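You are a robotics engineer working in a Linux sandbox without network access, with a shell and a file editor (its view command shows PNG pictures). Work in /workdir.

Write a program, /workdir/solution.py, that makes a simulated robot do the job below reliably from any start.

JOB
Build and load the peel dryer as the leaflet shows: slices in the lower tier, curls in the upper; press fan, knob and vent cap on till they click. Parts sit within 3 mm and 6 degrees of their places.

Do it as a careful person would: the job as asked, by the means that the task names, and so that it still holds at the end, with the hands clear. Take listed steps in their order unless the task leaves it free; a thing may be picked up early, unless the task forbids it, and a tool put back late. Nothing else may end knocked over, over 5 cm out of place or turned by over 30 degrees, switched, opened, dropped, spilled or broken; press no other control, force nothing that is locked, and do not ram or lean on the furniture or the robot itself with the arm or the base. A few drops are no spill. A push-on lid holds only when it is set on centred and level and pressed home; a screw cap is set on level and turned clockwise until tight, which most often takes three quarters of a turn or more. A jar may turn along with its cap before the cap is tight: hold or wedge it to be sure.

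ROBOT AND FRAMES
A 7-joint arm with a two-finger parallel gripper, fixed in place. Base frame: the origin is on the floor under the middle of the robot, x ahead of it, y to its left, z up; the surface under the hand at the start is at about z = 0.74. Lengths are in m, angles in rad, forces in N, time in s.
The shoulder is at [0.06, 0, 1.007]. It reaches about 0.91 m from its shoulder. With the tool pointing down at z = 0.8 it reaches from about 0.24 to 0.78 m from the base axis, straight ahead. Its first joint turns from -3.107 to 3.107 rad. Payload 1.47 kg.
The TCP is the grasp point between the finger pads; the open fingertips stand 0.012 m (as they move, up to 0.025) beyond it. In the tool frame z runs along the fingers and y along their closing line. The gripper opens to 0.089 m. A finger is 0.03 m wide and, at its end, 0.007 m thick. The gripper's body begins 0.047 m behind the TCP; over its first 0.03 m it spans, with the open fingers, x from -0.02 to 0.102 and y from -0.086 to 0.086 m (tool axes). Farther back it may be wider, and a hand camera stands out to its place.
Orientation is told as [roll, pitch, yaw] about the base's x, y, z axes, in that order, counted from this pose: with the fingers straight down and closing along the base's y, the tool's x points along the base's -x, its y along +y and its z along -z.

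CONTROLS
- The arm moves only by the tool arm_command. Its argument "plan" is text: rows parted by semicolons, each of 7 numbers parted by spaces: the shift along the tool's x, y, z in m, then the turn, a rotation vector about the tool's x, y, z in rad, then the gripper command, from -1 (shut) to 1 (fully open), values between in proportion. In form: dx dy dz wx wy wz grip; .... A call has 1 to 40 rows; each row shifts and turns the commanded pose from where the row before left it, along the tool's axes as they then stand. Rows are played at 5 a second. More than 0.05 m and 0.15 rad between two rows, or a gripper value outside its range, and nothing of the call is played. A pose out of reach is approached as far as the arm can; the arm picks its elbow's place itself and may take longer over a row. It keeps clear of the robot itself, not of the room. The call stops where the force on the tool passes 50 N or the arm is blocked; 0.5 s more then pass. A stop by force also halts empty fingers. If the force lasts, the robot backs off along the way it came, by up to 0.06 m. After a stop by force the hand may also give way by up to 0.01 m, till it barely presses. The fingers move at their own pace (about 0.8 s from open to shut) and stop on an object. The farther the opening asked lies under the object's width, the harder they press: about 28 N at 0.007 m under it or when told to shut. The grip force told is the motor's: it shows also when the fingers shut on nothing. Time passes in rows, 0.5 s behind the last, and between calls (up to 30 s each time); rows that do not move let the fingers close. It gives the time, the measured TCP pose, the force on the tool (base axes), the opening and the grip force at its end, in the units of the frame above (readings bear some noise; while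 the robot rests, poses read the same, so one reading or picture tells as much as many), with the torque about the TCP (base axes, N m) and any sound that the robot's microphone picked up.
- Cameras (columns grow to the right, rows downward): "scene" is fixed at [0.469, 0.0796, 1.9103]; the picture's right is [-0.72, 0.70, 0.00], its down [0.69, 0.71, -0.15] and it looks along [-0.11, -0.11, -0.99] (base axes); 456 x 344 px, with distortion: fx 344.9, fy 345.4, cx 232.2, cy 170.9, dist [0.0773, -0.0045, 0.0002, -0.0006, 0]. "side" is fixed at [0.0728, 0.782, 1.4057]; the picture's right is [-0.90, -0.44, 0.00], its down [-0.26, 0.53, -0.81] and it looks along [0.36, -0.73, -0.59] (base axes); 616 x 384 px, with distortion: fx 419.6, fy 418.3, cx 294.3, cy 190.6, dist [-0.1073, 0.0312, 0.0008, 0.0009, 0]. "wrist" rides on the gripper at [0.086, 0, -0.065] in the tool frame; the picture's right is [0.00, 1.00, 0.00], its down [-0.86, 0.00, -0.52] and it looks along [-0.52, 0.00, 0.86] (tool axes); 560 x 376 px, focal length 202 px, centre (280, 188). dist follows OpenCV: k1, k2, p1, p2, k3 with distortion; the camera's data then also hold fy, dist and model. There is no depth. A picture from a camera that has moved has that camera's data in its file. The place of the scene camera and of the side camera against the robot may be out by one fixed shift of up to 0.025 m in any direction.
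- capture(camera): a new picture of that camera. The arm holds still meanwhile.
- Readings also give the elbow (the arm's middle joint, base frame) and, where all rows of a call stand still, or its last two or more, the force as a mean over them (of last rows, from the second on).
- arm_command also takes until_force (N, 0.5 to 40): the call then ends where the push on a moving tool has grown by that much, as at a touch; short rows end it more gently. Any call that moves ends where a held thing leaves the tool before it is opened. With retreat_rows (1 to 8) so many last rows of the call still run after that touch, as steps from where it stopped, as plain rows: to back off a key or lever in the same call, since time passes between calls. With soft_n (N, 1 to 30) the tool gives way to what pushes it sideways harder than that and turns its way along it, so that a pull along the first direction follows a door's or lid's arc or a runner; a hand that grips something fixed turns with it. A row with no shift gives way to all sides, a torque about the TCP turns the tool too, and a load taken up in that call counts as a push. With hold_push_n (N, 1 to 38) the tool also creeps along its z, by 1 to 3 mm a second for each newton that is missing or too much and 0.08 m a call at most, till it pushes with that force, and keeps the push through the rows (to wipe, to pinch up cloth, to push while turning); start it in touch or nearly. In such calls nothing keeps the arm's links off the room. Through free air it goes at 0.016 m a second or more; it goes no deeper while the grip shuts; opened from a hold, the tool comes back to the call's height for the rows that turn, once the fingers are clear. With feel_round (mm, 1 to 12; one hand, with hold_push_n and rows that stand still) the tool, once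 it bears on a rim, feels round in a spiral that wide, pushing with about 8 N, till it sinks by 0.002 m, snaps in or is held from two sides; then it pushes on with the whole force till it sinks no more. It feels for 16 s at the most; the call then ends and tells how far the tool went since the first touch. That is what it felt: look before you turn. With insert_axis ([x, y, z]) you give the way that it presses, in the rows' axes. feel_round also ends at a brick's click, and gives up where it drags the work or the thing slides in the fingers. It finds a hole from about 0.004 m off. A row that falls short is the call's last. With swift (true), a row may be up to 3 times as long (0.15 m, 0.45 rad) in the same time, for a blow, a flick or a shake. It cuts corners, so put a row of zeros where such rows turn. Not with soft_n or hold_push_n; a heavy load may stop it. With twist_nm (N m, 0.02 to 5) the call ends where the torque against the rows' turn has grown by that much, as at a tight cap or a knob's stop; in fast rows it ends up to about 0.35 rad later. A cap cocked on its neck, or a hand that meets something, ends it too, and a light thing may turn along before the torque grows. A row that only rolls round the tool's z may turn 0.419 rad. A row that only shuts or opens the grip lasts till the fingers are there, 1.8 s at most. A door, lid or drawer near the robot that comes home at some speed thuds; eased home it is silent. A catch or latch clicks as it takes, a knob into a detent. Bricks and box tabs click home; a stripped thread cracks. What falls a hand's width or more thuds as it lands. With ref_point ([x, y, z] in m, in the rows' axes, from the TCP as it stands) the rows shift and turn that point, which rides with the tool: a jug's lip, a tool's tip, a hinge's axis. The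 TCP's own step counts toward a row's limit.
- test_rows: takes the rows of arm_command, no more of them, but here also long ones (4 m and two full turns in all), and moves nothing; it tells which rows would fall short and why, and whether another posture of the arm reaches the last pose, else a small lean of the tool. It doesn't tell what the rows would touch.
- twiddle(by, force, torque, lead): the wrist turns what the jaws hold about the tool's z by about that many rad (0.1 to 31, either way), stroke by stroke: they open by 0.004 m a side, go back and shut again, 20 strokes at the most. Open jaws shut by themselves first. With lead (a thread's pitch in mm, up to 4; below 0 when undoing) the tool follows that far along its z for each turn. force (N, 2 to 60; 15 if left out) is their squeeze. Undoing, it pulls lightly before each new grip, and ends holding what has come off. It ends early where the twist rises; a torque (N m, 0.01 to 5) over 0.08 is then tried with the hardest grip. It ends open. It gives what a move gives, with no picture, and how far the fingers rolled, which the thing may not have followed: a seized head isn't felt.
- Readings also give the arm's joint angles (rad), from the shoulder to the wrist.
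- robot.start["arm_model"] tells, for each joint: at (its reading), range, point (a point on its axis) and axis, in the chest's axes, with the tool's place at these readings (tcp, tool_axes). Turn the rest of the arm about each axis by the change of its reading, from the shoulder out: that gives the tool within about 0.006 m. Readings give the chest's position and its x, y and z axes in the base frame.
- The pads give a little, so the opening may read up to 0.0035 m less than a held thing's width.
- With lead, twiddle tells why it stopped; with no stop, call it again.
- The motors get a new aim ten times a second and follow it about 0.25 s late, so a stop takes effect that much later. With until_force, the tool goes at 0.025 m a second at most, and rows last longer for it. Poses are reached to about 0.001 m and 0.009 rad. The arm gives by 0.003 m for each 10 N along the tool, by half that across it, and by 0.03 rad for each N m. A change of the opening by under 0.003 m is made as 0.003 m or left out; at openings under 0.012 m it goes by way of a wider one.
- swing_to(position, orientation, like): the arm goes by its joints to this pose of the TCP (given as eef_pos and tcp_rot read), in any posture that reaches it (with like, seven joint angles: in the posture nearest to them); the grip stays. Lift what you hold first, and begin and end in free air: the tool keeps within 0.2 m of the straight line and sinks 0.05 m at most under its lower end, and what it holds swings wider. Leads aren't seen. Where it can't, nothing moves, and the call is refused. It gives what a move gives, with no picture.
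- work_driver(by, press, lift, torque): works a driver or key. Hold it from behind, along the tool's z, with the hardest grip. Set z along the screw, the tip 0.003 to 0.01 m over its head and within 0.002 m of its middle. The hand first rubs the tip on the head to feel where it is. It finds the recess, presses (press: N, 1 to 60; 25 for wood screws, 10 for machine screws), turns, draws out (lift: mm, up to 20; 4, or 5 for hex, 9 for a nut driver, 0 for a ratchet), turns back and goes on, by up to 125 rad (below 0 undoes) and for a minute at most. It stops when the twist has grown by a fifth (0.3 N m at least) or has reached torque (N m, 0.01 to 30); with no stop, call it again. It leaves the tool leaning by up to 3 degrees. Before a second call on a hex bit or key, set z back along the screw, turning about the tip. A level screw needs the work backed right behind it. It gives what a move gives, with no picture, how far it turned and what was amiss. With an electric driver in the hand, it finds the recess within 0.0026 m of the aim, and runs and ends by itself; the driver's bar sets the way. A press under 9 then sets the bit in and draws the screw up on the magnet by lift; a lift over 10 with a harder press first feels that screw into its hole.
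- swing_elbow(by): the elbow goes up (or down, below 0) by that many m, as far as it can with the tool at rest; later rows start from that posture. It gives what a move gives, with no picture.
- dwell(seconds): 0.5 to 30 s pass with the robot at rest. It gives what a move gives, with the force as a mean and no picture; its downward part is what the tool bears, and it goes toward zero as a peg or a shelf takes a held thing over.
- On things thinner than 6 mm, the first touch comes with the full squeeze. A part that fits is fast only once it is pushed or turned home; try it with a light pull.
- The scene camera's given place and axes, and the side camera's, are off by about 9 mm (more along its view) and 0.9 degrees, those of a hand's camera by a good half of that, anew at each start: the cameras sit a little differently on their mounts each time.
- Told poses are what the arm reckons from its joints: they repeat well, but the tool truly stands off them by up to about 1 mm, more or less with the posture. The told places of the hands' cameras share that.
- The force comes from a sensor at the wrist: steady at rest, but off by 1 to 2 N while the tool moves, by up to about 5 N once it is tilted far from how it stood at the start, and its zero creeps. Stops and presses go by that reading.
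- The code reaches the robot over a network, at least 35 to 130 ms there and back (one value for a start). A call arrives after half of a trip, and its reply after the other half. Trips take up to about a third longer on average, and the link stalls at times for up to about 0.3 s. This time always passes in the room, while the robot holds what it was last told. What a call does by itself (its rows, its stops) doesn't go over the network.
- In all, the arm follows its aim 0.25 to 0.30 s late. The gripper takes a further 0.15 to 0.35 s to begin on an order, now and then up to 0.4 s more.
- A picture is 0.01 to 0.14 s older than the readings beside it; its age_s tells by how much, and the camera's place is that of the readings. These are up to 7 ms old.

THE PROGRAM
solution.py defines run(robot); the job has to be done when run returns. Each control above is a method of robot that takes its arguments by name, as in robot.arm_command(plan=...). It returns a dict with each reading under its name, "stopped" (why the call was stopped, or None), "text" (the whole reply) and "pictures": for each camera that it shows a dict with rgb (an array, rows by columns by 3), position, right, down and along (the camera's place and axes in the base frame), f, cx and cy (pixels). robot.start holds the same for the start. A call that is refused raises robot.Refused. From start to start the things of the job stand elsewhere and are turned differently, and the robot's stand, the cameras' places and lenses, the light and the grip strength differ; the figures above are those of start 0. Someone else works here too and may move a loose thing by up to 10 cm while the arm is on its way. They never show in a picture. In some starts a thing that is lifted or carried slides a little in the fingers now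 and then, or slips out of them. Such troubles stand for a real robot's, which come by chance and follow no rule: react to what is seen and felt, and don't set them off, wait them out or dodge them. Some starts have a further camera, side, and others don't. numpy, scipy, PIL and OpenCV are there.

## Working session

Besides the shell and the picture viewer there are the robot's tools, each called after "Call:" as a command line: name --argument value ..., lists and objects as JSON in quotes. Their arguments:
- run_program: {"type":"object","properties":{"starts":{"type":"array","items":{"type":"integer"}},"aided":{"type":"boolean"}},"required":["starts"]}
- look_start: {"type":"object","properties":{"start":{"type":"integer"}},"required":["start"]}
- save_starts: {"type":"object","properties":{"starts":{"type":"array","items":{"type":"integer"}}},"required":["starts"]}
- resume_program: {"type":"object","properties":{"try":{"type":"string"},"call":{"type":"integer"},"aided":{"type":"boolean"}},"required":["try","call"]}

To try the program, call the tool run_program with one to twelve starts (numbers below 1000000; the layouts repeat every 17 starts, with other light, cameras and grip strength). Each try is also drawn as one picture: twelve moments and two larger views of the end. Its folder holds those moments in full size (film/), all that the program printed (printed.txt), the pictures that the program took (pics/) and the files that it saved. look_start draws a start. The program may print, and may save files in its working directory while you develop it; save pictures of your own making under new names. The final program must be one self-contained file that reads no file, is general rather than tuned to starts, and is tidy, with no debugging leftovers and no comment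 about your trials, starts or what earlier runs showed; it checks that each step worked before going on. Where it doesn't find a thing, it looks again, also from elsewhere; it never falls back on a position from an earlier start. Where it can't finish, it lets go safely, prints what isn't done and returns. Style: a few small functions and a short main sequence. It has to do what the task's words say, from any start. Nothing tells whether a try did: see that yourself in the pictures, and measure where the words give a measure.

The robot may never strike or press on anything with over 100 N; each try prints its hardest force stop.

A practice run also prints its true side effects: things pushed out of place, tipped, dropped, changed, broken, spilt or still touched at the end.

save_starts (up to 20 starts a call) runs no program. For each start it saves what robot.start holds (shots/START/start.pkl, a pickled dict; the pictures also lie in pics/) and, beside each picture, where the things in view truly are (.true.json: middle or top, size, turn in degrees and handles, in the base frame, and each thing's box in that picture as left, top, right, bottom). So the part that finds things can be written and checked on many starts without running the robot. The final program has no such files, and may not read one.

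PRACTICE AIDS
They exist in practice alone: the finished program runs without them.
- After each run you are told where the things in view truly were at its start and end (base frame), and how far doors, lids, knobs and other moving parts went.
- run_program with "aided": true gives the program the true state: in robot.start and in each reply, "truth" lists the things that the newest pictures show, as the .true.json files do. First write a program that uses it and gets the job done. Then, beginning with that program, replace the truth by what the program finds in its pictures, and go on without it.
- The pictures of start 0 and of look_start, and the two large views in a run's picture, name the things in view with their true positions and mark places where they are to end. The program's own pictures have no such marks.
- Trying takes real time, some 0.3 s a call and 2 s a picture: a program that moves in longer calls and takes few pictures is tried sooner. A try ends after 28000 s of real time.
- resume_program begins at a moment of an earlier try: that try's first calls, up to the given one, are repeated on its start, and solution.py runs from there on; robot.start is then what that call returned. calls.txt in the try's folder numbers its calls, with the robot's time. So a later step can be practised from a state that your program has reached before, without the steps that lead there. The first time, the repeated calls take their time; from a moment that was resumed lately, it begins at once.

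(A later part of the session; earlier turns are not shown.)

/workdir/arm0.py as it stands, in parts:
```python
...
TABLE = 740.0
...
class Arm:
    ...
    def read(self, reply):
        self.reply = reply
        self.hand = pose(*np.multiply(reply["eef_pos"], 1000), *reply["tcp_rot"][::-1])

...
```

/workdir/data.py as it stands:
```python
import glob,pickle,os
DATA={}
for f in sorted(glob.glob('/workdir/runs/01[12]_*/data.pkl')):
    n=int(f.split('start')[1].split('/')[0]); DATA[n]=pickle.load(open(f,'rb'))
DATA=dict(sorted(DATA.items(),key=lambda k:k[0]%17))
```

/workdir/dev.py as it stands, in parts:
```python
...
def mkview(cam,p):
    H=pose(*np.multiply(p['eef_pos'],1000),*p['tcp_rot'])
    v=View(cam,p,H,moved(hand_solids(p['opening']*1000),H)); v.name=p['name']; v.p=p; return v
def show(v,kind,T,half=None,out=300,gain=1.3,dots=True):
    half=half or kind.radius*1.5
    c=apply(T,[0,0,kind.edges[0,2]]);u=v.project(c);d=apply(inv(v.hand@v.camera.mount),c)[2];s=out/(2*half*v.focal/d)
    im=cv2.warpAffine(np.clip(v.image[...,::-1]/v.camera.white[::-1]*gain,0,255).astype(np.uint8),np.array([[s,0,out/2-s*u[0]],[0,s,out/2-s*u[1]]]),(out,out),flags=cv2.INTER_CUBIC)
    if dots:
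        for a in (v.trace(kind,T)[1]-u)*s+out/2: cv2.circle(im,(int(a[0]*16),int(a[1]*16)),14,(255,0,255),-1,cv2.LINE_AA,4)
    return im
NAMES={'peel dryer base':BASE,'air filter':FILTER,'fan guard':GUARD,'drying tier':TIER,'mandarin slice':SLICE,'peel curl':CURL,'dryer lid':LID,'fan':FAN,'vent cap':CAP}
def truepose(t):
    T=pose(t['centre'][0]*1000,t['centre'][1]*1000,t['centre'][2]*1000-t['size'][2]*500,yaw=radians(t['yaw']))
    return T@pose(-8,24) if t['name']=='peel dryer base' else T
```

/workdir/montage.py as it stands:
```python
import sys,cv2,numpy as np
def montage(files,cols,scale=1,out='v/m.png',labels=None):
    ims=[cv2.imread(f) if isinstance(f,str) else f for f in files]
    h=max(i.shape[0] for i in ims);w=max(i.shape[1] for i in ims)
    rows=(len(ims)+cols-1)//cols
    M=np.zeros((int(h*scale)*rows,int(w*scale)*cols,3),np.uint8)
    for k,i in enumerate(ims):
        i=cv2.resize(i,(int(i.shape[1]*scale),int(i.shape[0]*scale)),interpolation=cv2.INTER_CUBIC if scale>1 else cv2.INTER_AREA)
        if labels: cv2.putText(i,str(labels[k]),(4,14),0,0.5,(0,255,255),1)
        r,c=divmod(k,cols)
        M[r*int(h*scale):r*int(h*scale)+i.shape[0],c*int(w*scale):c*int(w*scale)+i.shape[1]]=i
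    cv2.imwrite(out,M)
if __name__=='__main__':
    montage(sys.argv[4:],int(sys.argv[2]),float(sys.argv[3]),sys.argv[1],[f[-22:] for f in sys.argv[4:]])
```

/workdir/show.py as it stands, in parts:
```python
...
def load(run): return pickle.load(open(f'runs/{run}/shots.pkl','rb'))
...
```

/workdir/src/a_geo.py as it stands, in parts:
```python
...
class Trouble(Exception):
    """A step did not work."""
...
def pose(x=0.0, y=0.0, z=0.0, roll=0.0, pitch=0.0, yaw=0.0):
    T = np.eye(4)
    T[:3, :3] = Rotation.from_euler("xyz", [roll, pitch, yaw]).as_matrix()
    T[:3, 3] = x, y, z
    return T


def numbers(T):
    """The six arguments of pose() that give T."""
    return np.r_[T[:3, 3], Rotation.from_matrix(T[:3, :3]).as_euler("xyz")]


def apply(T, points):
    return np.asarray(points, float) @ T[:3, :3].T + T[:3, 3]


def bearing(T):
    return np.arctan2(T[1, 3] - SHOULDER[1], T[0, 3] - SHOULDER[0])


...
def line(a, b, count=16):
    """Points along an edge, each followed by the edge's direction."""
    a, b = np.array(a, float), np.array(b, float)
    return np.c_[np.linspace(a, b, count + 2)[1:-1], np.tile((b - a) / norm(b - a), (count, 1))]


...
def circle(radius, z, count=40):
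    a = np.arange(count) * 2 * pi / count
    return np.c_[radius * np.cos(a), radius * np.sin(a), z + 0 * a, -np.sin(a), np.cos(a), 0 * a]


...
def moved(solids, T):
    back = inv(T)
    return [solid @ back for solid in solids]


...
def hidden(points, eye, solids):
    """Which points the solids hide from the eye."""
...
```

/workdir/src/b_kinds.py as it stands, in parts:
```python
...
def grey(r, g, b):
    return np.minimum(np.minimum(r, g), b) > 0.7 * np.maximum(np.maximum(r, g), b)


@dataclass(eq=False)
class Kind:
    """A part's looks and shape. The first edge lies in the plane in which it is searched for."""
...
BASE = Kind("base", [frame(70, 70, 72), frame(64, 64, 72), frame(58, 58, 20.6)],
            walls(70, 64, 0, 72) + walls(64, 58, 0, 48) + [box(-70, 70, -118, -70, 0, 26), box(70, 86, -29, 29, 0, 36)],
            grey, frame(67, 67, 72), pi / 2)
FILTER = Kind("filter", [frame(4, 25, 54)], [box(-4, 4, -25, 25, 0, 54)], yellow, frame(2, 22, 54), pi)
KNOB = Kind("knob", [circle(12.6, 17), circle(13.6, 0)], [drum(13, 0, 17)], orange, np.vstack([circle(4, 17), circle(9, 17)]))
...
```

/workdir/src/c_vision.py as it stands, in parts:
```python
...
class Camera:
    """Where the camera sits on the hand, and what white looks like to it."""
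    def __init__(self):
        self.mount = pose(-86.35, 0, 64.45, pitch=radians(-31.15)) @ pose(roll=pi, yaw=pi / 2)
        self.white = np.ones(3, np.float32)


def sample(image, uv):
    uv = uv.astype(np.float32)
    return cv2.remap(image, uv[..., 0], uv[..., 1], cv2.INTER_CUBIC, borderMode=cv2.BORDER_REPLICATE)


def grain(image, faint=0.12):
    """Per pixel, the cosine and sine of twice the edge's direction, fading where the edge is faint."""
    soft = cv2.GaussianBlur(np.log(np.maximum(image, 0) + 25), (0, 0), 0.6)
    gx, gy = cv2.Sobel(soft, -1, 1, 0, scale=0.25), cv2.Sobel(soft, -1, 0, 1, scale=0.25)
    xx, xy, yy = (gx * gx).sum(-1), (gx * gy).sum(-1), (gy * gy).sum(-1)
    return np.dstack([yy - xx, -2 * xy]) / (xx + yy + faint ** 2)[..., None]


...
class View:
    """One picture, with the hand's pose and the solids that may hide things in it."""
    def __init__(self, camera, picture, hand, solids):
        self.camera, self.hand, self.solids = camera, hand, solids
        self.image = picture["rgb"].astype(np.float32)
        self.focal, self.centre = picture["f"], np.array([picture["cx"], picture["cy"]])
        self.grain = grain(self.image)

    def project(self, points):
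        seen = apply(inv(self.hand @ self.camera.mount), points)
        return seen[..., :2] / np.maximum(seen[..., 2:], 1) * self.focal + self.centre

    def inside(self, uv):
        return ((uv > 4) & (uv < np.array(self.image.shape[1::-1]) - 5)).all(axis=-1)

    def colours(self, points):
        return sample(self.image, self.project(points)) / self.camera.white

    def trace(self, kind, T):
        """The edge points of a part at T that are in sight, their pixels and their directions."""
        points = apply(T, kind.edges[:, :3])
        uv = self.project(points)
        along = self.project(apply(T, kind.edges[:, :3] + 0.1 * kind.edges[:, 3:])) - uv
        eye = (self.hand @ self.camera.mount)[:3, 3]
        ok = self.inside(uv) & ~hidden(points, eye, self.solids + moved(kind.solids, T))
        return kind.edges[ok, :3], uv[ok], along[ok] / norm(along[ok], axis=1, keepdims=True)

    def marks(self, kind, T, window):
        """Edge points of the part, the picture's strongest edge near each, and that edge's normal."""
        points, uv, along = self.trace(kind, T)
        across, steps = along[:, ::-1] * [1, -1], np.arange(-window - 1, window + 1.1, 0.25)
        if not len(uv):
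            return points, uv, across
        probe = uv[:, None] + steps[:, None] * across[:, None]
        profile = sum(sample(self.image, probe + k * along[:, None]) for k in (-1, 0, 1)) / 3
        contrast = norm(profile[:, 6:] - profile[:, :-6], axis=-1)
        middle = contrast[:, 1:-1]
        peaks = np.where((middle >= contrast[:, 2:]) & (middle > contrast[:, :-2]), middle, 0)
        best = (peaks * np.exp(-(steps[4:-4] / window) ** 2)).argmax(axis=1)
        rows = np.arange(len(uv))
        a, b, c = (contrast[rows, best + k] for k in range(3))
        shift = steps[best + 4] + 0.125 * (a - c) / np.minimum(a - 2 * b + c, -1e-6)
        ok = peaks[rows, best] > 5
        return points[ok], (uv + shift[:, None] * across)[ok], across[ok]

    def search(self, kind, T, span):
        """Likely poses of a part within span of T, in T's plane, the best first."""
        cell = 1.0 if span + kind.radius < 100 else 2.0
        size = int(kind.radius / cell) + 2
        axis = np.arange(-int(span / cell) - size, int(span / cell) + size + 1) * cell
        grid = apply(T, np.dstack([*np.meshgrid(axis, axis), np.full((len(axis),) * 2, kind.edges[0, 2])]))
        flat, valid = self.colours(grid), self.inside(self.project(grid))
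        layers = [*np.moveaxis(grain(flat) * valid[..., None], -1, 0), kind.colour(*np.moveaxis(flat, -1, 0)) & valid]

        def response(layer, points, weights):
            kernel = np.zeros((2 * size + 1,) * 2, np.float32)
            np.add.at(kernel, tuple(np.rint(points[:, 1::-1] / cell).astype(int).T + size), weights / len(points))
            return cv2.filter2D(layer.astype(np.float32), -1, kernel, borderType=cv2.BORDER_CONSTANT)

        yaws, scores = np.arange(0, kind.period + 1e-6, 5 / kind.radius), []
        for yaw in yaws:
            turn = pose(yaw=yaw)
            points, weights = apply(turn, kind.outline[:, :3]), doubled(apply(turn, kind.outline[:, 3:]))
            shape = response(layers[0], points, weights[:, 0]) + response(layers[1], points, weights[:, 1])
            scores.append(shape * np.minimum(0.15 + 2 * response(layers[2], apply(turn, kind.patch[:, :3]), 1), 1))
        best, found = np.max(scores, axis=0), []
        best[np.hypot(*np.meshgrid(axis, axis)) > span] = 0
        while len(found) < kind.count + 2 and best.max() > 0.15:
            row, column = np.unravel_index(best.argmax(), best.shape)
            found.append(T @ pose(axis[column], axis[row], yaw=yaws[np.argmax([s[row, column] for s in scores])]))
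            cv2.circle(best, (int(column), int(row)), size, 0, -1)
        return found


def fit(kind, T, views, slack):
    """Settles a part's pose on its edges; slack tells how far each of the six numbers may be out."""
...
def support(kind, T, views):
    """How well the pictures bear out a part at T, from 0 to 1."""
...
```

```bash
cd /workdir
python - <<'E'
import re
s=open('src/c_vision.py').read()
s=s.replace('''        self.grain = grain(self.image)
''','''        self.light, self.grain = (self.image / 255) ** 2.2, grain(self.image)
''')
s=s.replace('''profile = sum(sample(self.image, probe + k * along[:, None]) for k in (-1, 0, 1)) / 3''','''profile = sum(sample(self.light, probe + k * along[:, None]) for k in (-1, 0, 1)) / 3''')
s=s.replace('''ok = peaks[rows, best] > 5
''','''ok = peaks[rows, best] > 0.1 * profile.mean(axis=(1, 2))
''')
s=s.replace('''cell = 1.0 if span + kind.radius < 100 else 2.0''','''cell = 1.0 if span + kind.radius < 100 else max(2.0, kind.radius / 55)''')
s=s.replace('''np.arange(0, kind.period + 1e-6, 5 / kind.radius)''','''np.arange(-kind.period / 2, kind.period / 2 + 1e-6, 2.5 * cell / kind.radius)''')
open('src/c_vision.py','w').write(s)
s=open('src/b_kinds.py').read()
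s=s.replace('''FILTER = Kind''','''LEAFLET = Kind("leaflet", [line((0, -210, 12), (0, 210, 12), 80), line((0, -210, 12), (153, -210, 267), 40), line((0, 210, 12), (153, 210, 267), 40)],
               [np.vstack([box(0, 200, -210, 210, 0, 267), [-0.857, 0, 0.515, -6.2]])], grey, line((12, -200, 12), (12, 200, 12), 40), pi)
FILTER = Kind''')
open('src/b_kinds.py','w').write(s)
E
cat > src/d_world.py <<'E'


def nearest_turn(T, like, period):
    """The pose that looks the same as T and is turned most nearly as like is."""
    turn = numbers(inv(T) @ like)[5]
    return T @ pose(yaw=np.round(turn / period) * period if period else turn)


def calibrate(camera, views, base):
    """Finds the camera's true place on the hand from views of the base, and returns the base's pose."""
    marks, mount = [], camera.mount
    for view in views:
        fits = [fit(BASE, T, [view], [9, 9, 9, 0.03, 0.03, 0.1])
                for height in (-14, -7, 0, 7, 14) for T in view.search(BASE, base @ pose(z=height), 30)[:1]]
        best = max(fits, key=lambda T: support(BASE, T, [view]), default=base)
        if support(BASE, best, [view]) > 0.7:
            marks.append((view, *view.marks(BASE, nearest_turn(best, base, BASE.period), 1.5)))
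    if len(marks) < 4:
        raise Trouble("the base is not clearly seen")

    def misses(x):
        camera.mount, at = mount @ pose(*x[:6]), base @ pose(*x[6:])
        return np.concatenate([((view.project(apply(at, points)) - uv) * across).sum(axis=1) for view, points, uv, across in marks]
                              + [x / [6, 6, 9, 0.02, 0.02, 0.02, 50, 50, 0.01, 0.001, 0.001, 0.2]])

    x = least_squares(misses, np.zeros(12), x_scale="jac", loss="soft_l1", f_scale=0.4).x
    camera.mount, base = mount @ pose(*x[:6]), base @ pose(*x[6:])
    rim = np.vstack([view.colours(apply(base, BASE.patch[None, :, :3]))[0] for view, *_ in marks])
    camera.white = np.median(rim, axis=0)
    panel = line((-60, -95, 26), (60, -95, 26))[None, :, :3]
    return max((base @ pose(yaw=k * pi / 2) for k in range(4)),
               key=lambda T: sum(view.tint(grey, apply(T, panel)) for view, *_ in marks))
E
cat > t.py <<'E'
from dev import *
from data import *
def tint(self,colour,points):
    c=self.colours(points)[0]; ok=self.inside(self.project(points))[0]&~hidden(points[0],(self.hand@self.camera.mount)[:3,3],self.solids)
    return (colour(*c.T)&ok&(c.min(1)>0.5)).mean()
View.tint=tint
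CAL={}
for n,(L,TR) in DATA.items():
    B=truepose([t for t in TR if t['name']=='peel dryer base'][0])
    cam=Camera();V=[mkview(cam,p) for p in L]
    t=time.time()
    T=calibrate(cam,V[:5]+V[7:8],B@pose(3,-4,0,yaw=.02+pi/2))
    CAL[n]=cam.mount,cam.white,T
    print(n,(numbers(inv(Camera().mount)@cam.mount)*[1,1,1,57.3,57.3,57.3]).round(2),(numbers(inv(B)@T)*[1,1,1,57.3,57.3,57.3]).round(2),cam.white.round(),round(time.time()-t,1))
pickle.dump(CAL,open('cal.pkl','wb'))
E
python t.py
```

```text
17 [ 0.7   4.02 -0.12 -0.07  0.11 -0.33] [ 0.23 -0.42  0.    0.19  0.04 -0.13] [189. 180. 171.] 5.5
1 [-2.14  0.64 -6.6  -0.51 -0.18  0.8 ] [-0.63  0.96  0.    0.11  0.13  0.2 ] [170. 171. 162.] 5.5
19 [ 2.67  1.05  2.52 -0.09 -0.46  0.58] [ 0.23  0.17 -0.    0.04  0.02 -0.42] [204. 212. 208.] 5.5
20 [ 4.93 -3.9   0.21  0.16  0.05  0.02] [-1.09  0.03 -0.    0.07  0.13  0.56] [177. 170. 158.] 5.1
4 [ 2.81 -4.25 -4.28 -0.18 -0.01 -0.36] [-0.78 -0.01 -0.   -0.12 -0.07  0.51] [184. 190. 194.] 5.5
5 [-1.06  1.11  9.3   0.39  0.89 -0.05] [-0.33  0.16 -0.    0.01 -0.05  0.48] [162. 163. 158.] 5.6
23 [-0.41 -1.21  8.25  0.33 -0.26  0.21] [-0.03 -0.02  0.   -0.01 -0.02 -0.  ] [185. 183. 173.] 5.6
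7 [-2.82 -0.72  0.11 -0.49  0.37  0.54] [-0.03 -0.08  0.    0.1   0.03 -0.3 ] [174. 175. 176.] 5.3
8 [ 0.65 -0.48  0.99 -0.11 -0.25 -0.47] [-0.65  0.41 -0.    0.09 -0.16  0.11] [195. 203. 202.] 5.4
9 [ 4.31  4.68 -4.29  0.17  0.    0.02] [-0.15  0.14  0.    0.05 -0.02 -0.46] [166. 166. 155.] 5.5
10 [-0.37  1.8  13.49  0.2   0.65 -0.6 ] [ 0.17 -1.36 -0.    0.    0.02  0.07] [148. 156. 151.] 5.7
11 [ 1.85 -2.19 -0.69 -0.37 -0.01  0.24] [-0.4  -0.67  0.    0.09  0.12  0.31] [181. 176. 171.] 5.5
12 [ 3.66  0.48  2.69 -0.27  0.14  0.1 ] [-0.45  0.23  0.    0.29  0.   -0.43] [180. 185. 181.] 5.9
13 [-2.89 -0.61 -0.72 -0.21  0.4   0.56] [-0.22 -0.03 -0.    0.02 -0.03 -0.15] [138. 184. 198.] 5.6
14 [-5.48 -6.6  -4.29 -0.14  0.12  0.25] [-0.73  0.22 -0.    0.03  0.    0.37] [157. 161. 154.] 5.5
15 [-0.11 -2.44  3.35  0.22  0.45  0.22] [-0.12 -0.22  0.    0.16  0.06  0.14] [179. 180. 173.] 5.4
16 [ -0.58  -1.47 -12.41   0.27  -0.04   0.17] [ 0.39  0.2  -0.    0.11  0.12 -0.44] [216. 204. 185.] 5.5
```

```bash
cd /workdir; cat >> dev.py <<'E'
def loadcal(n):
    from data import DATA
    L,TR=DATA[n]; cam=Camera(); cam.mount,cam.white,B=pickle.load(open('/workdir/cal.pkl','rb'))[n]
    V=[mkview(cam,p) for p in L]
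    for v in V: v.solids=v.solids+moved(BASE.solids,B)
    return cam,V,TR,B
E
cat > t2.py <<'E'
from dev import *
from data import *
ims=[];lab=[]
for n in DATA:
    cam,V,TR,B=loadcal(n); S=[v for v in V if v.name in('survey','first')]
    t=time.time()
    C=[c for v in (S[0],S[3]) for c in v.search(LEAFLET,pose(*B[:2,3],TABLE,yaw=bearing(B)),450)]
    F=[fit(LEAFLET,c,S,[20,20,2,.005,.02,.1]) for c in C]
    sc=[round(support(LEAFLET,f,S),2) for f in F]; T=F[np.argmax(sc)]
    print(n,sc,(numbers(inv(B)@T)*[1,1,1,57.3,57.3,57.3]).round(1),round(time.time()-t,1))
    v=S[2]; im=v.p['rgb'][...,::-1].copy()
    for a in v.trace(LEAFLET,T)[1]: cv2.circle(im,(int(a[0]),int(a[1])),1,(255,0,255),-1)
    ims.append(im);lab.append(n)
montage(ims,4,.7,'v/a.png',lab)
E
python t2.py
```

```text
Traceback (most recent call last):
  File "/workdir/t2.py", line 9, in <module>
    sc=[round(support(LEAFLET,f,S),2) for f in F]; T=F[np.argmax(sc)]
                                                       ~~~~~~~~~^^^^
ValueError: attempt to get argmax of an empty sequence
```

View /workdir/v/a.png

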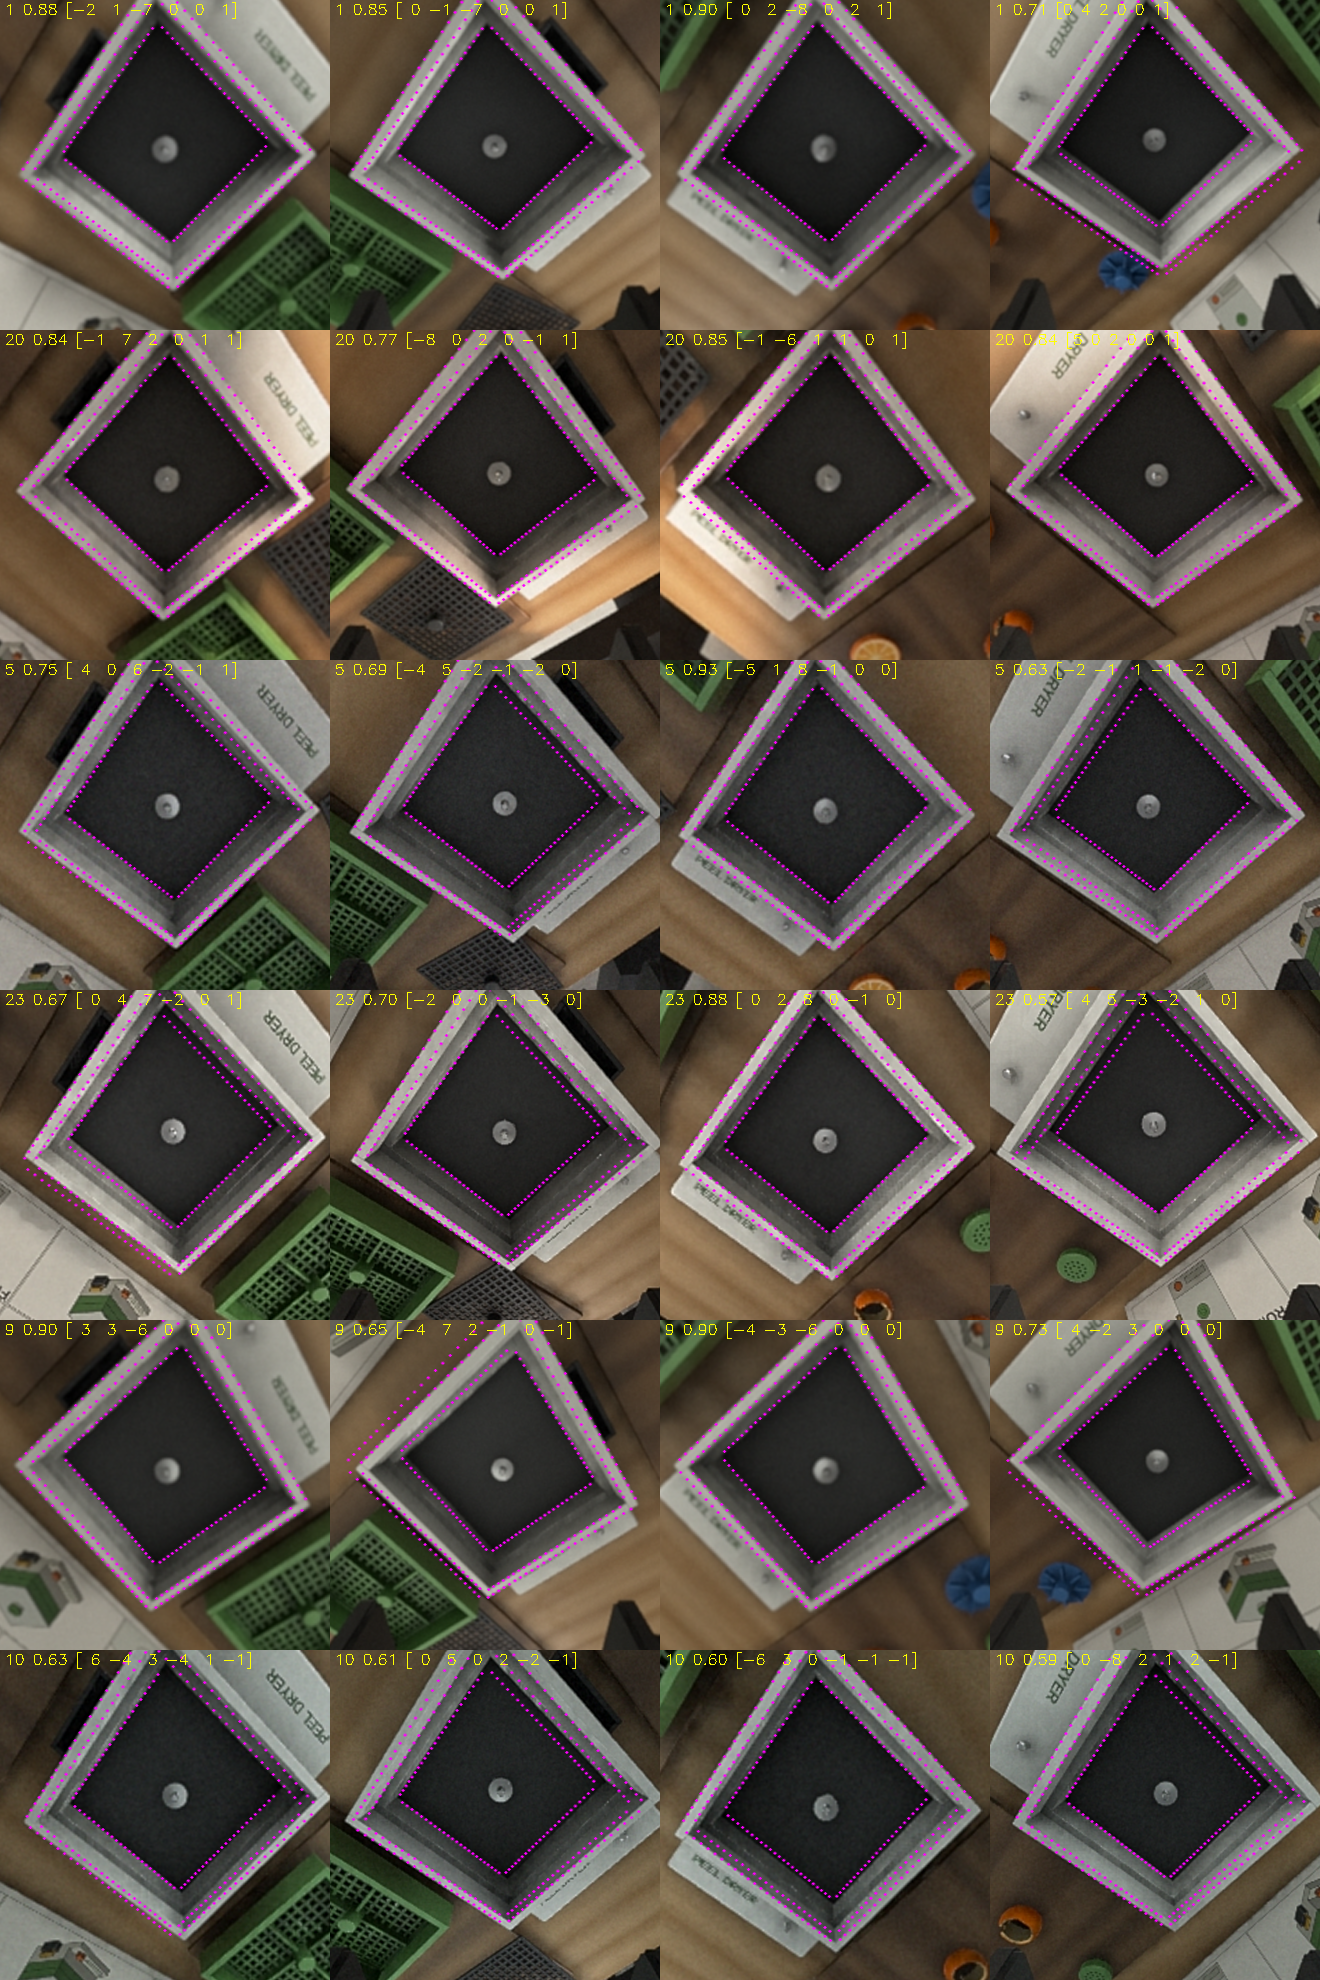

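```bash
cd /workdir; python - <<'E'
s=open('src/c_vision.py').read()
s=s.replace('np.maximum(image, 0) + 25','np.maximum(image, 0) + 0.1')
s=s.replace('picture["rgb"].astype(np.float32)','picture["rgb"].astype(np.float32) / 255').replace('(self.image / 255) ** 2.2','self.image ** 2.2')
s=s.replace('np.ones(3, np.float32)','np.full(3, 0.7, np.float32)')
s=s.replace('''    def trace(self''','''    def sees(self, points, solids=()):
        eye = (self.hand @ self.camera.mount)[:3, 3]
        return self.inside(self.project(points)) & ~hidden(points, eye, [*self.solids, *solids])

    def tints(self, colour, points):
        """For each of the points that is in sight, whether it has the colour."""
        return colour(*self.colours(points[None])[0].T)[self.sees(points)]

    def trace(self''')
s=s.replace('''        eye = (self.hand @ self.camera.mount)[:3, 3]
        ok = self.inside(uv) & ~hidden(points, eye, self.solids + moved(kind.solids, T))
''','''        ok = self.sees(points, moved(kind.solids, T))
''')
open('src/c_vision.py','w').write(s)
s=open('src/d_world.py').read()
s=s.replace('camera.white = np.median','camera.white = camera.white * np.median')
s=s.replace('''[None, :, :3]
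    return max''','''[:, :3]
    return max''').replace("view.tint(grey, apply(T, panel))","view.tints(white, apply(T, panel)).sum()")
open('src/d_world.py','w').write(s)
s=open('src/b_kinds.py').read()
s=s.replace('''@dataclass''','''def white(r, g, b):
    return grey(r, g, b) & (g > 0.6)


@dataclass''').replace("-6.2]])], grey","-6.2]])], white")
open('src/b_kinds.py','w').write(s)
s=open('dev.py').read()
s=s.replace("v.camera.white[::-1]*gain","v.camera.white[::-1]*180*gain")
open('dev.py','w').write(s)
E
sed -i '/^def tint/,/^View.tint/d' t.py; cp t.py mkcal.py; python mkcal.py | cut -c1-150 | awk 'NR%4==1'; python t2.py
```

```text
17 [ 0.7   4.02 -0.12 -0.07  0.11 -0.33] [ 0.23 -0.42  0.    0.19  0.04 -0.13] [1. 1. 1.] 5.7
4 [ 2.81 -4.25 -4.28 -0.18 -0.01 -0.36] [-0.78 -0.01 -0.   -0.12 -0.07  0.51] [1. 1. 1.] 5.3
8 [ 0.65 -0.48  0.99 -0.11 -0.25 -0.47] [-0.65  0.41 -0.    0.09 -0.16  0.11] [1. 1. 1.] 5.5
12 [ 3.66  0.48  2.69 -0.27  0.14  0.1 ] [-0.45  0.23  0.    0.29  0.   -0.43] [1. 1. 1.] 5.4
16 [ -0.58  -1.47 -12.41   0.27  -0.04   0.17] [ 0.39  0.2  -0.    0.11  0.12 -0.44] [1. 1. 1.] 5.6
17 [np.float64(0.88), np.float64(0.01), np.float64(0.14), np.float64(0.79), np.float64(0.36), np.float64(0.21)] [ -3.  205.1  -6.9  -0.   -0.5  85. ] 2.1
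1 [np.float64(0.92), np.float64(0.07), np.float64(0.23), np.float64(0.92), np.float64(0.25), np.float64(-0.0)] [-35.4 156.8  -9.3   0.1  -1.1  97.7] 2.2
19 [np.float64(0.81), np.float64(0.09), np.float64(0.22), np.float64(0.99), np.float64(0.11), np.float64(0.04)] [-13.5 172.   -6.7  -0.1  -0.2  93.8] 2.1
20 [np.float64(0.95), np.float64(0.06), np.float64(0.06), np.float64(0.95), np.float64(-0.01), np.float64(0.05)] [ 22.7 214.6  -4.6  -0.3  -0.   89.1] 2.0
4 [np.float64(0.04), np.float64(0.75), np.float64(0.11), np.float64(1.01), np.float64(0.1), np.float64(0.02)] [  -3.8 -272.4   -7.    -0.1   -0.1  -90.9] 2.1
5 [np.float64(0.96), np.float64(0.21), np.float64(0.42), np.float64(0.96), np.float64(0.0), np.float64(0.03)] [ 10.5 173.6  -6.9   0.2  -0.5  89.1] 2.4
23 [np.float64(0.95), np.float64(0.44), np.float64(0.33), np.float64(0.95), np.float64(0.01), np.float64(0.12)] [-20.8 128.4  -6.8  -0.1  -0.8  88.1] 2.1
7 [np.float64(0.71), np.float64(0.33), np.float64(0.26), np.float64(1.0), np.float64(0.41), np.float64(0.04)] [ 19.5 119.   -5.6  -0.1   0.1  84.7] 2.0
8 [np.float64(0.05), np.float64(0.15), np.float64(0.17), np.float64(0.12), np.float64(0.39), np.float64(0.02)] [-415.4 -137.8   -2.7    0.4   -0.2   80.9] 2.2
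9 [np.float64(0.95), np.float64(0.21), np.float64(0.12), np.float64(0.95), np.float64(-0.03), np.float64(0.23)] [ 34.  120.5  -6.8  -0.   -1.   91.8] 2.2
10 [np.float64(0.82), np.float64(-0.01), np.float64(0.2), np.float64(0.98), np.float64(0.05), np.float64(0.02)] [ 19.  158.7  -6.   -0.1  -0.6  95.2] 2.0
11 [np.float64(0.86), np.float64(0.32), np.float64(0.23), np.float64(0.99), np.float64(-0.01), np.float64(0.48)] [-27.  175.9  -7.7  -0.1  -1.1  89.5] 2.1
12 [np.float64(1.01), np.float64(0.17), np.float64(0.39), np.float64(1.01), np.float64(0.35), np.float64(0.2)] [-53.4 178.8  -6.3  -0.2   0.7  99.2] 2.0
13 [np.float64(0.04), np.float64(0.1), np.float64(0.34), np.float64(0.6), np.float64(0.28), np.float64(0.04)] [  3.5 137.1   1.2   0.2  -0.3  88.5] 2.0
14 [np.float64(0.07), np.float64(0.45), np.float64(0.24), np.float64(0.97), np.float64(0.0), np.float64(-0.02)] [-68.7 153.3  -8.3  -0.1  -0.6  89.2] 2.2
15 [np.float64(0.96), np.float64(0.26), np.float64(0.21), np.float64(0.96), np.float64(0.11), np.float64(0.27)] [ 18.7 134.3  -9.6   0.1  -1.1  99. ] 2.1
16 [np.float64(0.94), np.float64(0.15), np.float64(0.25), np.float64(0.98), np.float64(0.18), np.float64(0.26)] [-30.6 175.3  -7.3  -0.1  -1.  102. ] 2.2
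```

```bash
cd /workdir; sed -i 's/-210, 12)/-210, 5)/g; s/(0, 210, 12)/(0, 210, 5)/g; s/210, 267)/210, 260)/g; s/0, 267), \[-0.857, 0, 0.515, -6.2\]/0, 260), [-0.857, 0, 0.515, -2.6]/; s/(12, -200, 12), (12, 200, 12)/(12, -200, 5), (12, 200, 5)/' src/b_kinds.py; grep -A1 LEAFLET src/b_kinds.py
cat > t2.py <<'E'
from dev import *
from data import *
M=np.full((900,1200,3),255,np.uint8)
col={'peel dryer base':(0,0,0),'air filter':(0,200,200),'fan guard':(90,90,90),'drying tier':(0,160,0),'mandarin slice':(0,180,255),'peel curl':(0,80,255),'dryer lid':(200,200,200),'fan':(255,0,0),'vent cap':(0,255,0)}
for n,(L,TR) in DATA.items():
    B=truepose([t for t in TR if t['name']=='peel dryer base'][0]); az=np.arctan2(B[1,3],B[0,3])
    for t in TR:
        c=apply(pose(yaw=-az),np.multiply(t['centre'],1000)); cv2.circle(M,(int(600-c[1]*.9),int(880-c[0]*.9)),5,col[t['name']],-1)
    print(n,round(np.hypot(*B[:2,3])),round(np.degrees(az)),len(TR),end=' | ')
for r in range(200,1000,200): cv2.circle(M,(600,880),int(r*.9),(180,180,180),1)
cv2.imwrite('v/a.png',cv2.resize(M,None,fx=.7,fy=.7,interpolation=cv2.INTER_AREA))
E
python t2.py
```

```text
LEAFLET = Kind("leaflet", [line((0, -210, 5), (0, 210, 5), 80), line((0, -210, 5), (153, -210, 260), 40), line((0, 210, 5), (153, 210, 260), 40)],
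               [np.vstack([box(0, 200, -210, 210, 0, 260), [-0.857, 0, 0.515, -2.6]])], white, line((12, -200, 5), (12, 200, 5), 40), pi)
17 464 -2 16 | 1 559 42 16 | 19 554 1 16 | 20 447 3 16 | 4 457 34 16 | 5 518 42 16 | 23 510 -3 16 | 7 590 42 16 | 8 652 34 16 | 9 553 7 16 | 10 512 -4 16 | 11 452 -2 16 | 12 497 -10 16 | 13 614 38 16 | 14 600 47 16 | 15 544 -9 16 | 16 504 -9 16 | 
```

View /workdir/v/a.png

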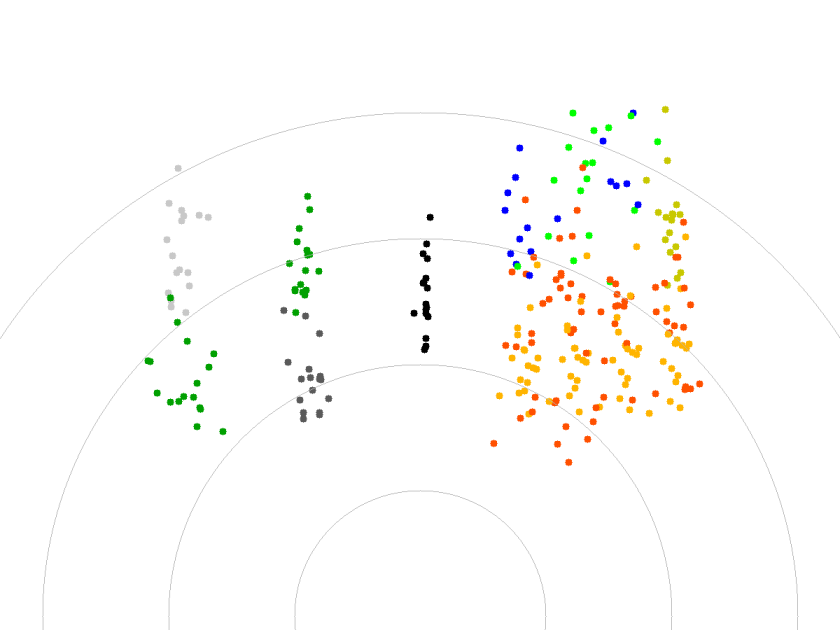

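```bash
cd /workdir; cat > t2.py <<'E'
from dev import *
from data import *
import sys
ims=[];lab=[]
for n in (17,20,13,10):
    cam,V,TR,B=loadcal(n); S=[v for v in V if v.name in('survey','first')]
    for v in V:
        if v.name in NAMES:
            k=NAMES[v.name]; t=[t for t in TR if t['name']==v.name][0]; T0=truepose(t)
            T=fit(k,T0,[v]+S,[3,3,3,.01,.01,.05])
            ims.append(show(v,k,T,k.radius*1.15 if k.radius>60 else None,225,1.1)); lab.append(f'{support(k,T,[v]):.2f} {(numbers(inv(T0)@T)[:3]).round(1)}')
montage(ims,8,1,'v/a.png',lab)
E
python t2.py
```

```text
(no output)
```

View /workdir/v/a.png

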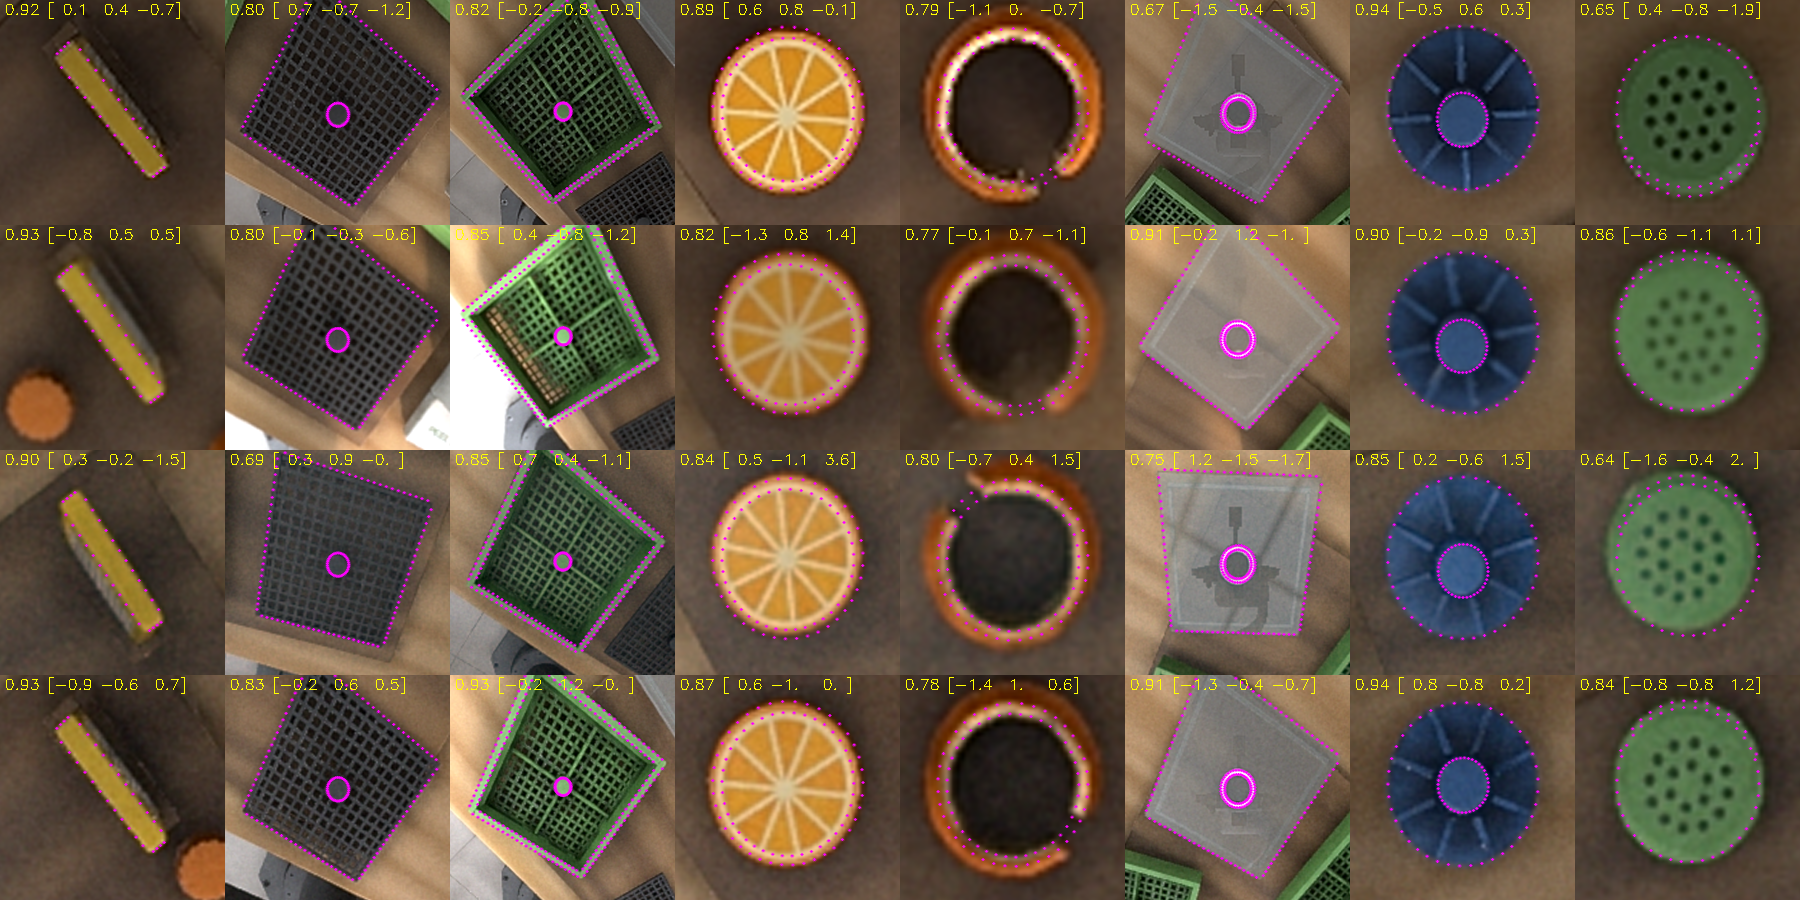

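```bash
cd /workdir; cat > t2.py <<'E'
from dev import *
L=pickle.load(open('runs/005_start0/shots.pkl','rb'))
print(type(L),len(L)); p=L[0]; print(p.keys()); print([p['name'] for p in L])
L3=pickle.load(open('runs/003_start0/shots.pkl','rb')); print([(p.get('name'),p['eef_pos']) for p in L3])
E
python t2.py; ls runs/011_start0
```

```text
<class 'list'> 111
dict_keys(['position', 'right', 'down', 'along', 'f', 'cx', 'cy', 'age_s', 'rgb', 'eef_pos', 'tcp_rot', 'name', 'truth'])
['filter_top', 'filter_pre', 'filter_grip', 'filter_lift', 'filter_high', 'filter_over', 'filter_done', 'knob_top', 'knob_pre', 'knob_grip', 'knob_lift', 'knob_high', 'knob_over', 'knob_done', 'fan_top', 'fan_pre', 'fan_grip', 'fan_lift', 'fan_high', 'fan_over', 'fan_done', 'guard_top', 'guard_pre', 'guard_grip', 'guard_lift', 'guard_high', 'guard_over', 'guard_done', 'tier_top', 'tier_pre', 'tier_grip', 'tier_lift', 'tier_high', 'tier_over', 'tier_done', 'slice_top', 'slice_pre', 'slice_grip', 'slice_lift', 'slice_high', 'slice_over', 'slice_done', 'slice_top', 'slice_pre', 'slice_grip', 'slice_lift', 'slice_high', 'slice_over', 'slice_done', 'slice_top', 'slice_pre', 'slice_grip', 'slice_lift', 'slice_high', 'slice_over', 'slice_done', 'slice_top', 'slice_pre', 'slice_grip', 'slice_lift', 'slice_high', 'slice_over', 'slice_done', 'tier_top', 'tier_pre', 'tier_grip', 'tier_lift', 'tier_high', 'tier_over', 'tier_done', 'curl_top', 'curl_pre', 'curl_grip', 'curl_lift', 'curl_high', 'curl_over', 'curl_done', 'curl_top', 'curl_pre', 'curl_grip', 'curl_lift', 'curl_high', 'curl_over', 'curl_done', 'curl_top', 'curl_pre', 'curl_grip', 'curl_lift', 'curl_high', 'curl_over', 'curl_done', 'curl_top', 'curl_pre', 'curl_grip', 'curl_lift', 'curl_high', 'curl_over', 'curl_done', 'lid_top', 'lid_pre', 'lid_grip',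 'lid_lift', 'lid_high', 'lid_over', 'lid_done', 'cap_pre', 'cap_grip', 'cap_lift', 'cap_high', 'cap_over', 'cap_done']
[('calib', [0.46, -0.0296, 0.98]), ('calib', [0.4601, -0.03, 0.98]), ('calib', [0.4601, -0.03, 0.9798]), ('calib', [0.4601, -0.0299, 0.9795]), ('base', [0.4638, -0.0365, 0.8501]), ('base', [0.4638, -0.0362, 0.8502]), ('base', [0.4638, -0.0362, 0.8502]), ('base', [0.4638, -0.0363, 0.8501]), ('base', [0.4638, -0.0362, 0.8501]), ('base', [0.4637, -0.0366, 0.85]), ('base', [0.4639, -0.0364, 0.85]), ('base', [0.4639, -0.0364, 0.8499]), ('basetop', [0.5066, 0.0065, 0.8405]), ('basetop', [0.422, 0.0064, 0.84]), ('basetop', [0.4221, -0.0787, 0.84]), ('basetop', [0.5069, -0.079, 0.8398]), ('pocket', [0.4658, -0.2009, 0.8356]), ('pocket', [0.38, -0.1147, 0.8352]), ('pocket', [0.4668, -0.0286, 0.8358]), ('pocket', [0.4664, -0.1147, 0.8355]), ('shaft', [0.4342, -0.0398, 0.8351]), ('shaft', [0.3701, 0.0007, 0.8352]), ('shaft', [0.3002, -0.0696, 0.835]), ('tier', [0.5422, 0.1859, 0.8352]), ('tier', [0.5001, 0.1854, 0.8351]), ('tier', [0.4996, 0.1429, 0.8353]), ('tier', [0.5437, 0.1432, 0.8358]), ('guard', [0.3682, 0.1652, 0.8196]), ('guard', [0.3369, 0.1614, 0.8197]), ('guard', [0.3372, 0.1895, 0.82]), ('guard', [0.3631, 0.192, 0.8195]), ('lid', [0.539, 0.3947, 0.8194]), ('lid', [0.5164, 0.391, 0.8198]), ('lid', [0.5164, 0.3623, 0.8201]), ('lid', [0.5446, 0.3624, 0.8198]), ('knob', [0.4545, -0.2235, 0.7992]), ('knob', [0.5409, -0.2234, 0.7997]), ('knob', [0.5224, -0.2304, 0.7997]), ('curl', [0.5785, -0.3047, 0.7896]), ('curl', [0.4981, -0.3345, 0.789]), ('curl', [0.4788, -0.3339, 0.7895]), ('curl', [0.4982, -0.3147, 0.7901]), ('slice', [0.3869, -0.4114, 0.79]), ('slice', [0.417, -0.3254, 0.7898]), ('slice', [0.3874, -0.3547, 0.7902]), ('slice', [0.3575, -0.3245, 0.7904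]), ('filter', [0.577, -0.3898, 0.8357]), ('filter', [0.4711, -0.3896, 0.8367]), ('filter', [0.4908, -0.4098, 0.8364]), ('filter', [0.4909, -0.3899, 0.8359]), ('filter', [0.4912, -0.3697, 0.8365]), ('fan', [0.5178, -0.2742, 0.796]), ('fan', [0.5989, -0.3041, 0.7958]), ('fan', [0.5793, -0.304, 0.7964]), ('cap', [0.5825, -0.3388, 0.7968]), ('cap', [0.5724, -0.3495, 0.7965])]
calls.txt
film
film.png
pics
printed.txt
solution.py
```

```bash
cd /workdir; cat > r5.py <<'E'
from dev import *
import os
L=pickle.load(open('runs/005_start0/shots.pkl','rb'))
cam=Camera()
OP={'filter':8,'knob':27,'fan':18,'guard':18,'tier':16,'slice':48,'curl':38,'lid':32,'cap':38}
for p in L:
    a,b=p['name'].split('_'); p['opening']=(OP[a] if b in('grip','lift','high','over') else OP[a]+20)/1000
if not os.path.exists('cal0.pkl'):
    L3=pickle.load(open('runs/003_start0/shots.pkl','rb'))
    for p in L3: p['opening']=.089
    V=[mkview(cam,p) for p in L3[:4]+L3[12:16]]
    B=calibrate(cam,V,pose(464,-36,740,yaw=radians(-88))@pose(0,0))
    pickle.dump((cam.mount,cam.white,B),open('cal0.pkl','wb'))
cam.mount,cam.white,B=pickle.load(open('cal0.pkl','rb'))
V={}
for p in L: V.setdefault(p['name'],[]).append(mkview(cam,p))
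E
cat > t2.py <<'E'
from r5 import *
print(numbers(inv(Camera().mount)@cam.mount).round(3),numbers(B).round(3))
ims=[];lab=[]
for k in 'filter knob fan guard tier slice curl lid cap'.split():
    ims.append(V[k+'_over'][0].p['rgb'][...,::-1]); lab.append(k)
montage(ims,3,1.1,'v/a.png',lab)
E
python t2.py
```

```text
[-3.806  0.44  -2.606 -0.013  0.001 -0.005] [463.537 -20.55  740.     -0.     -0.     -1.542]
```

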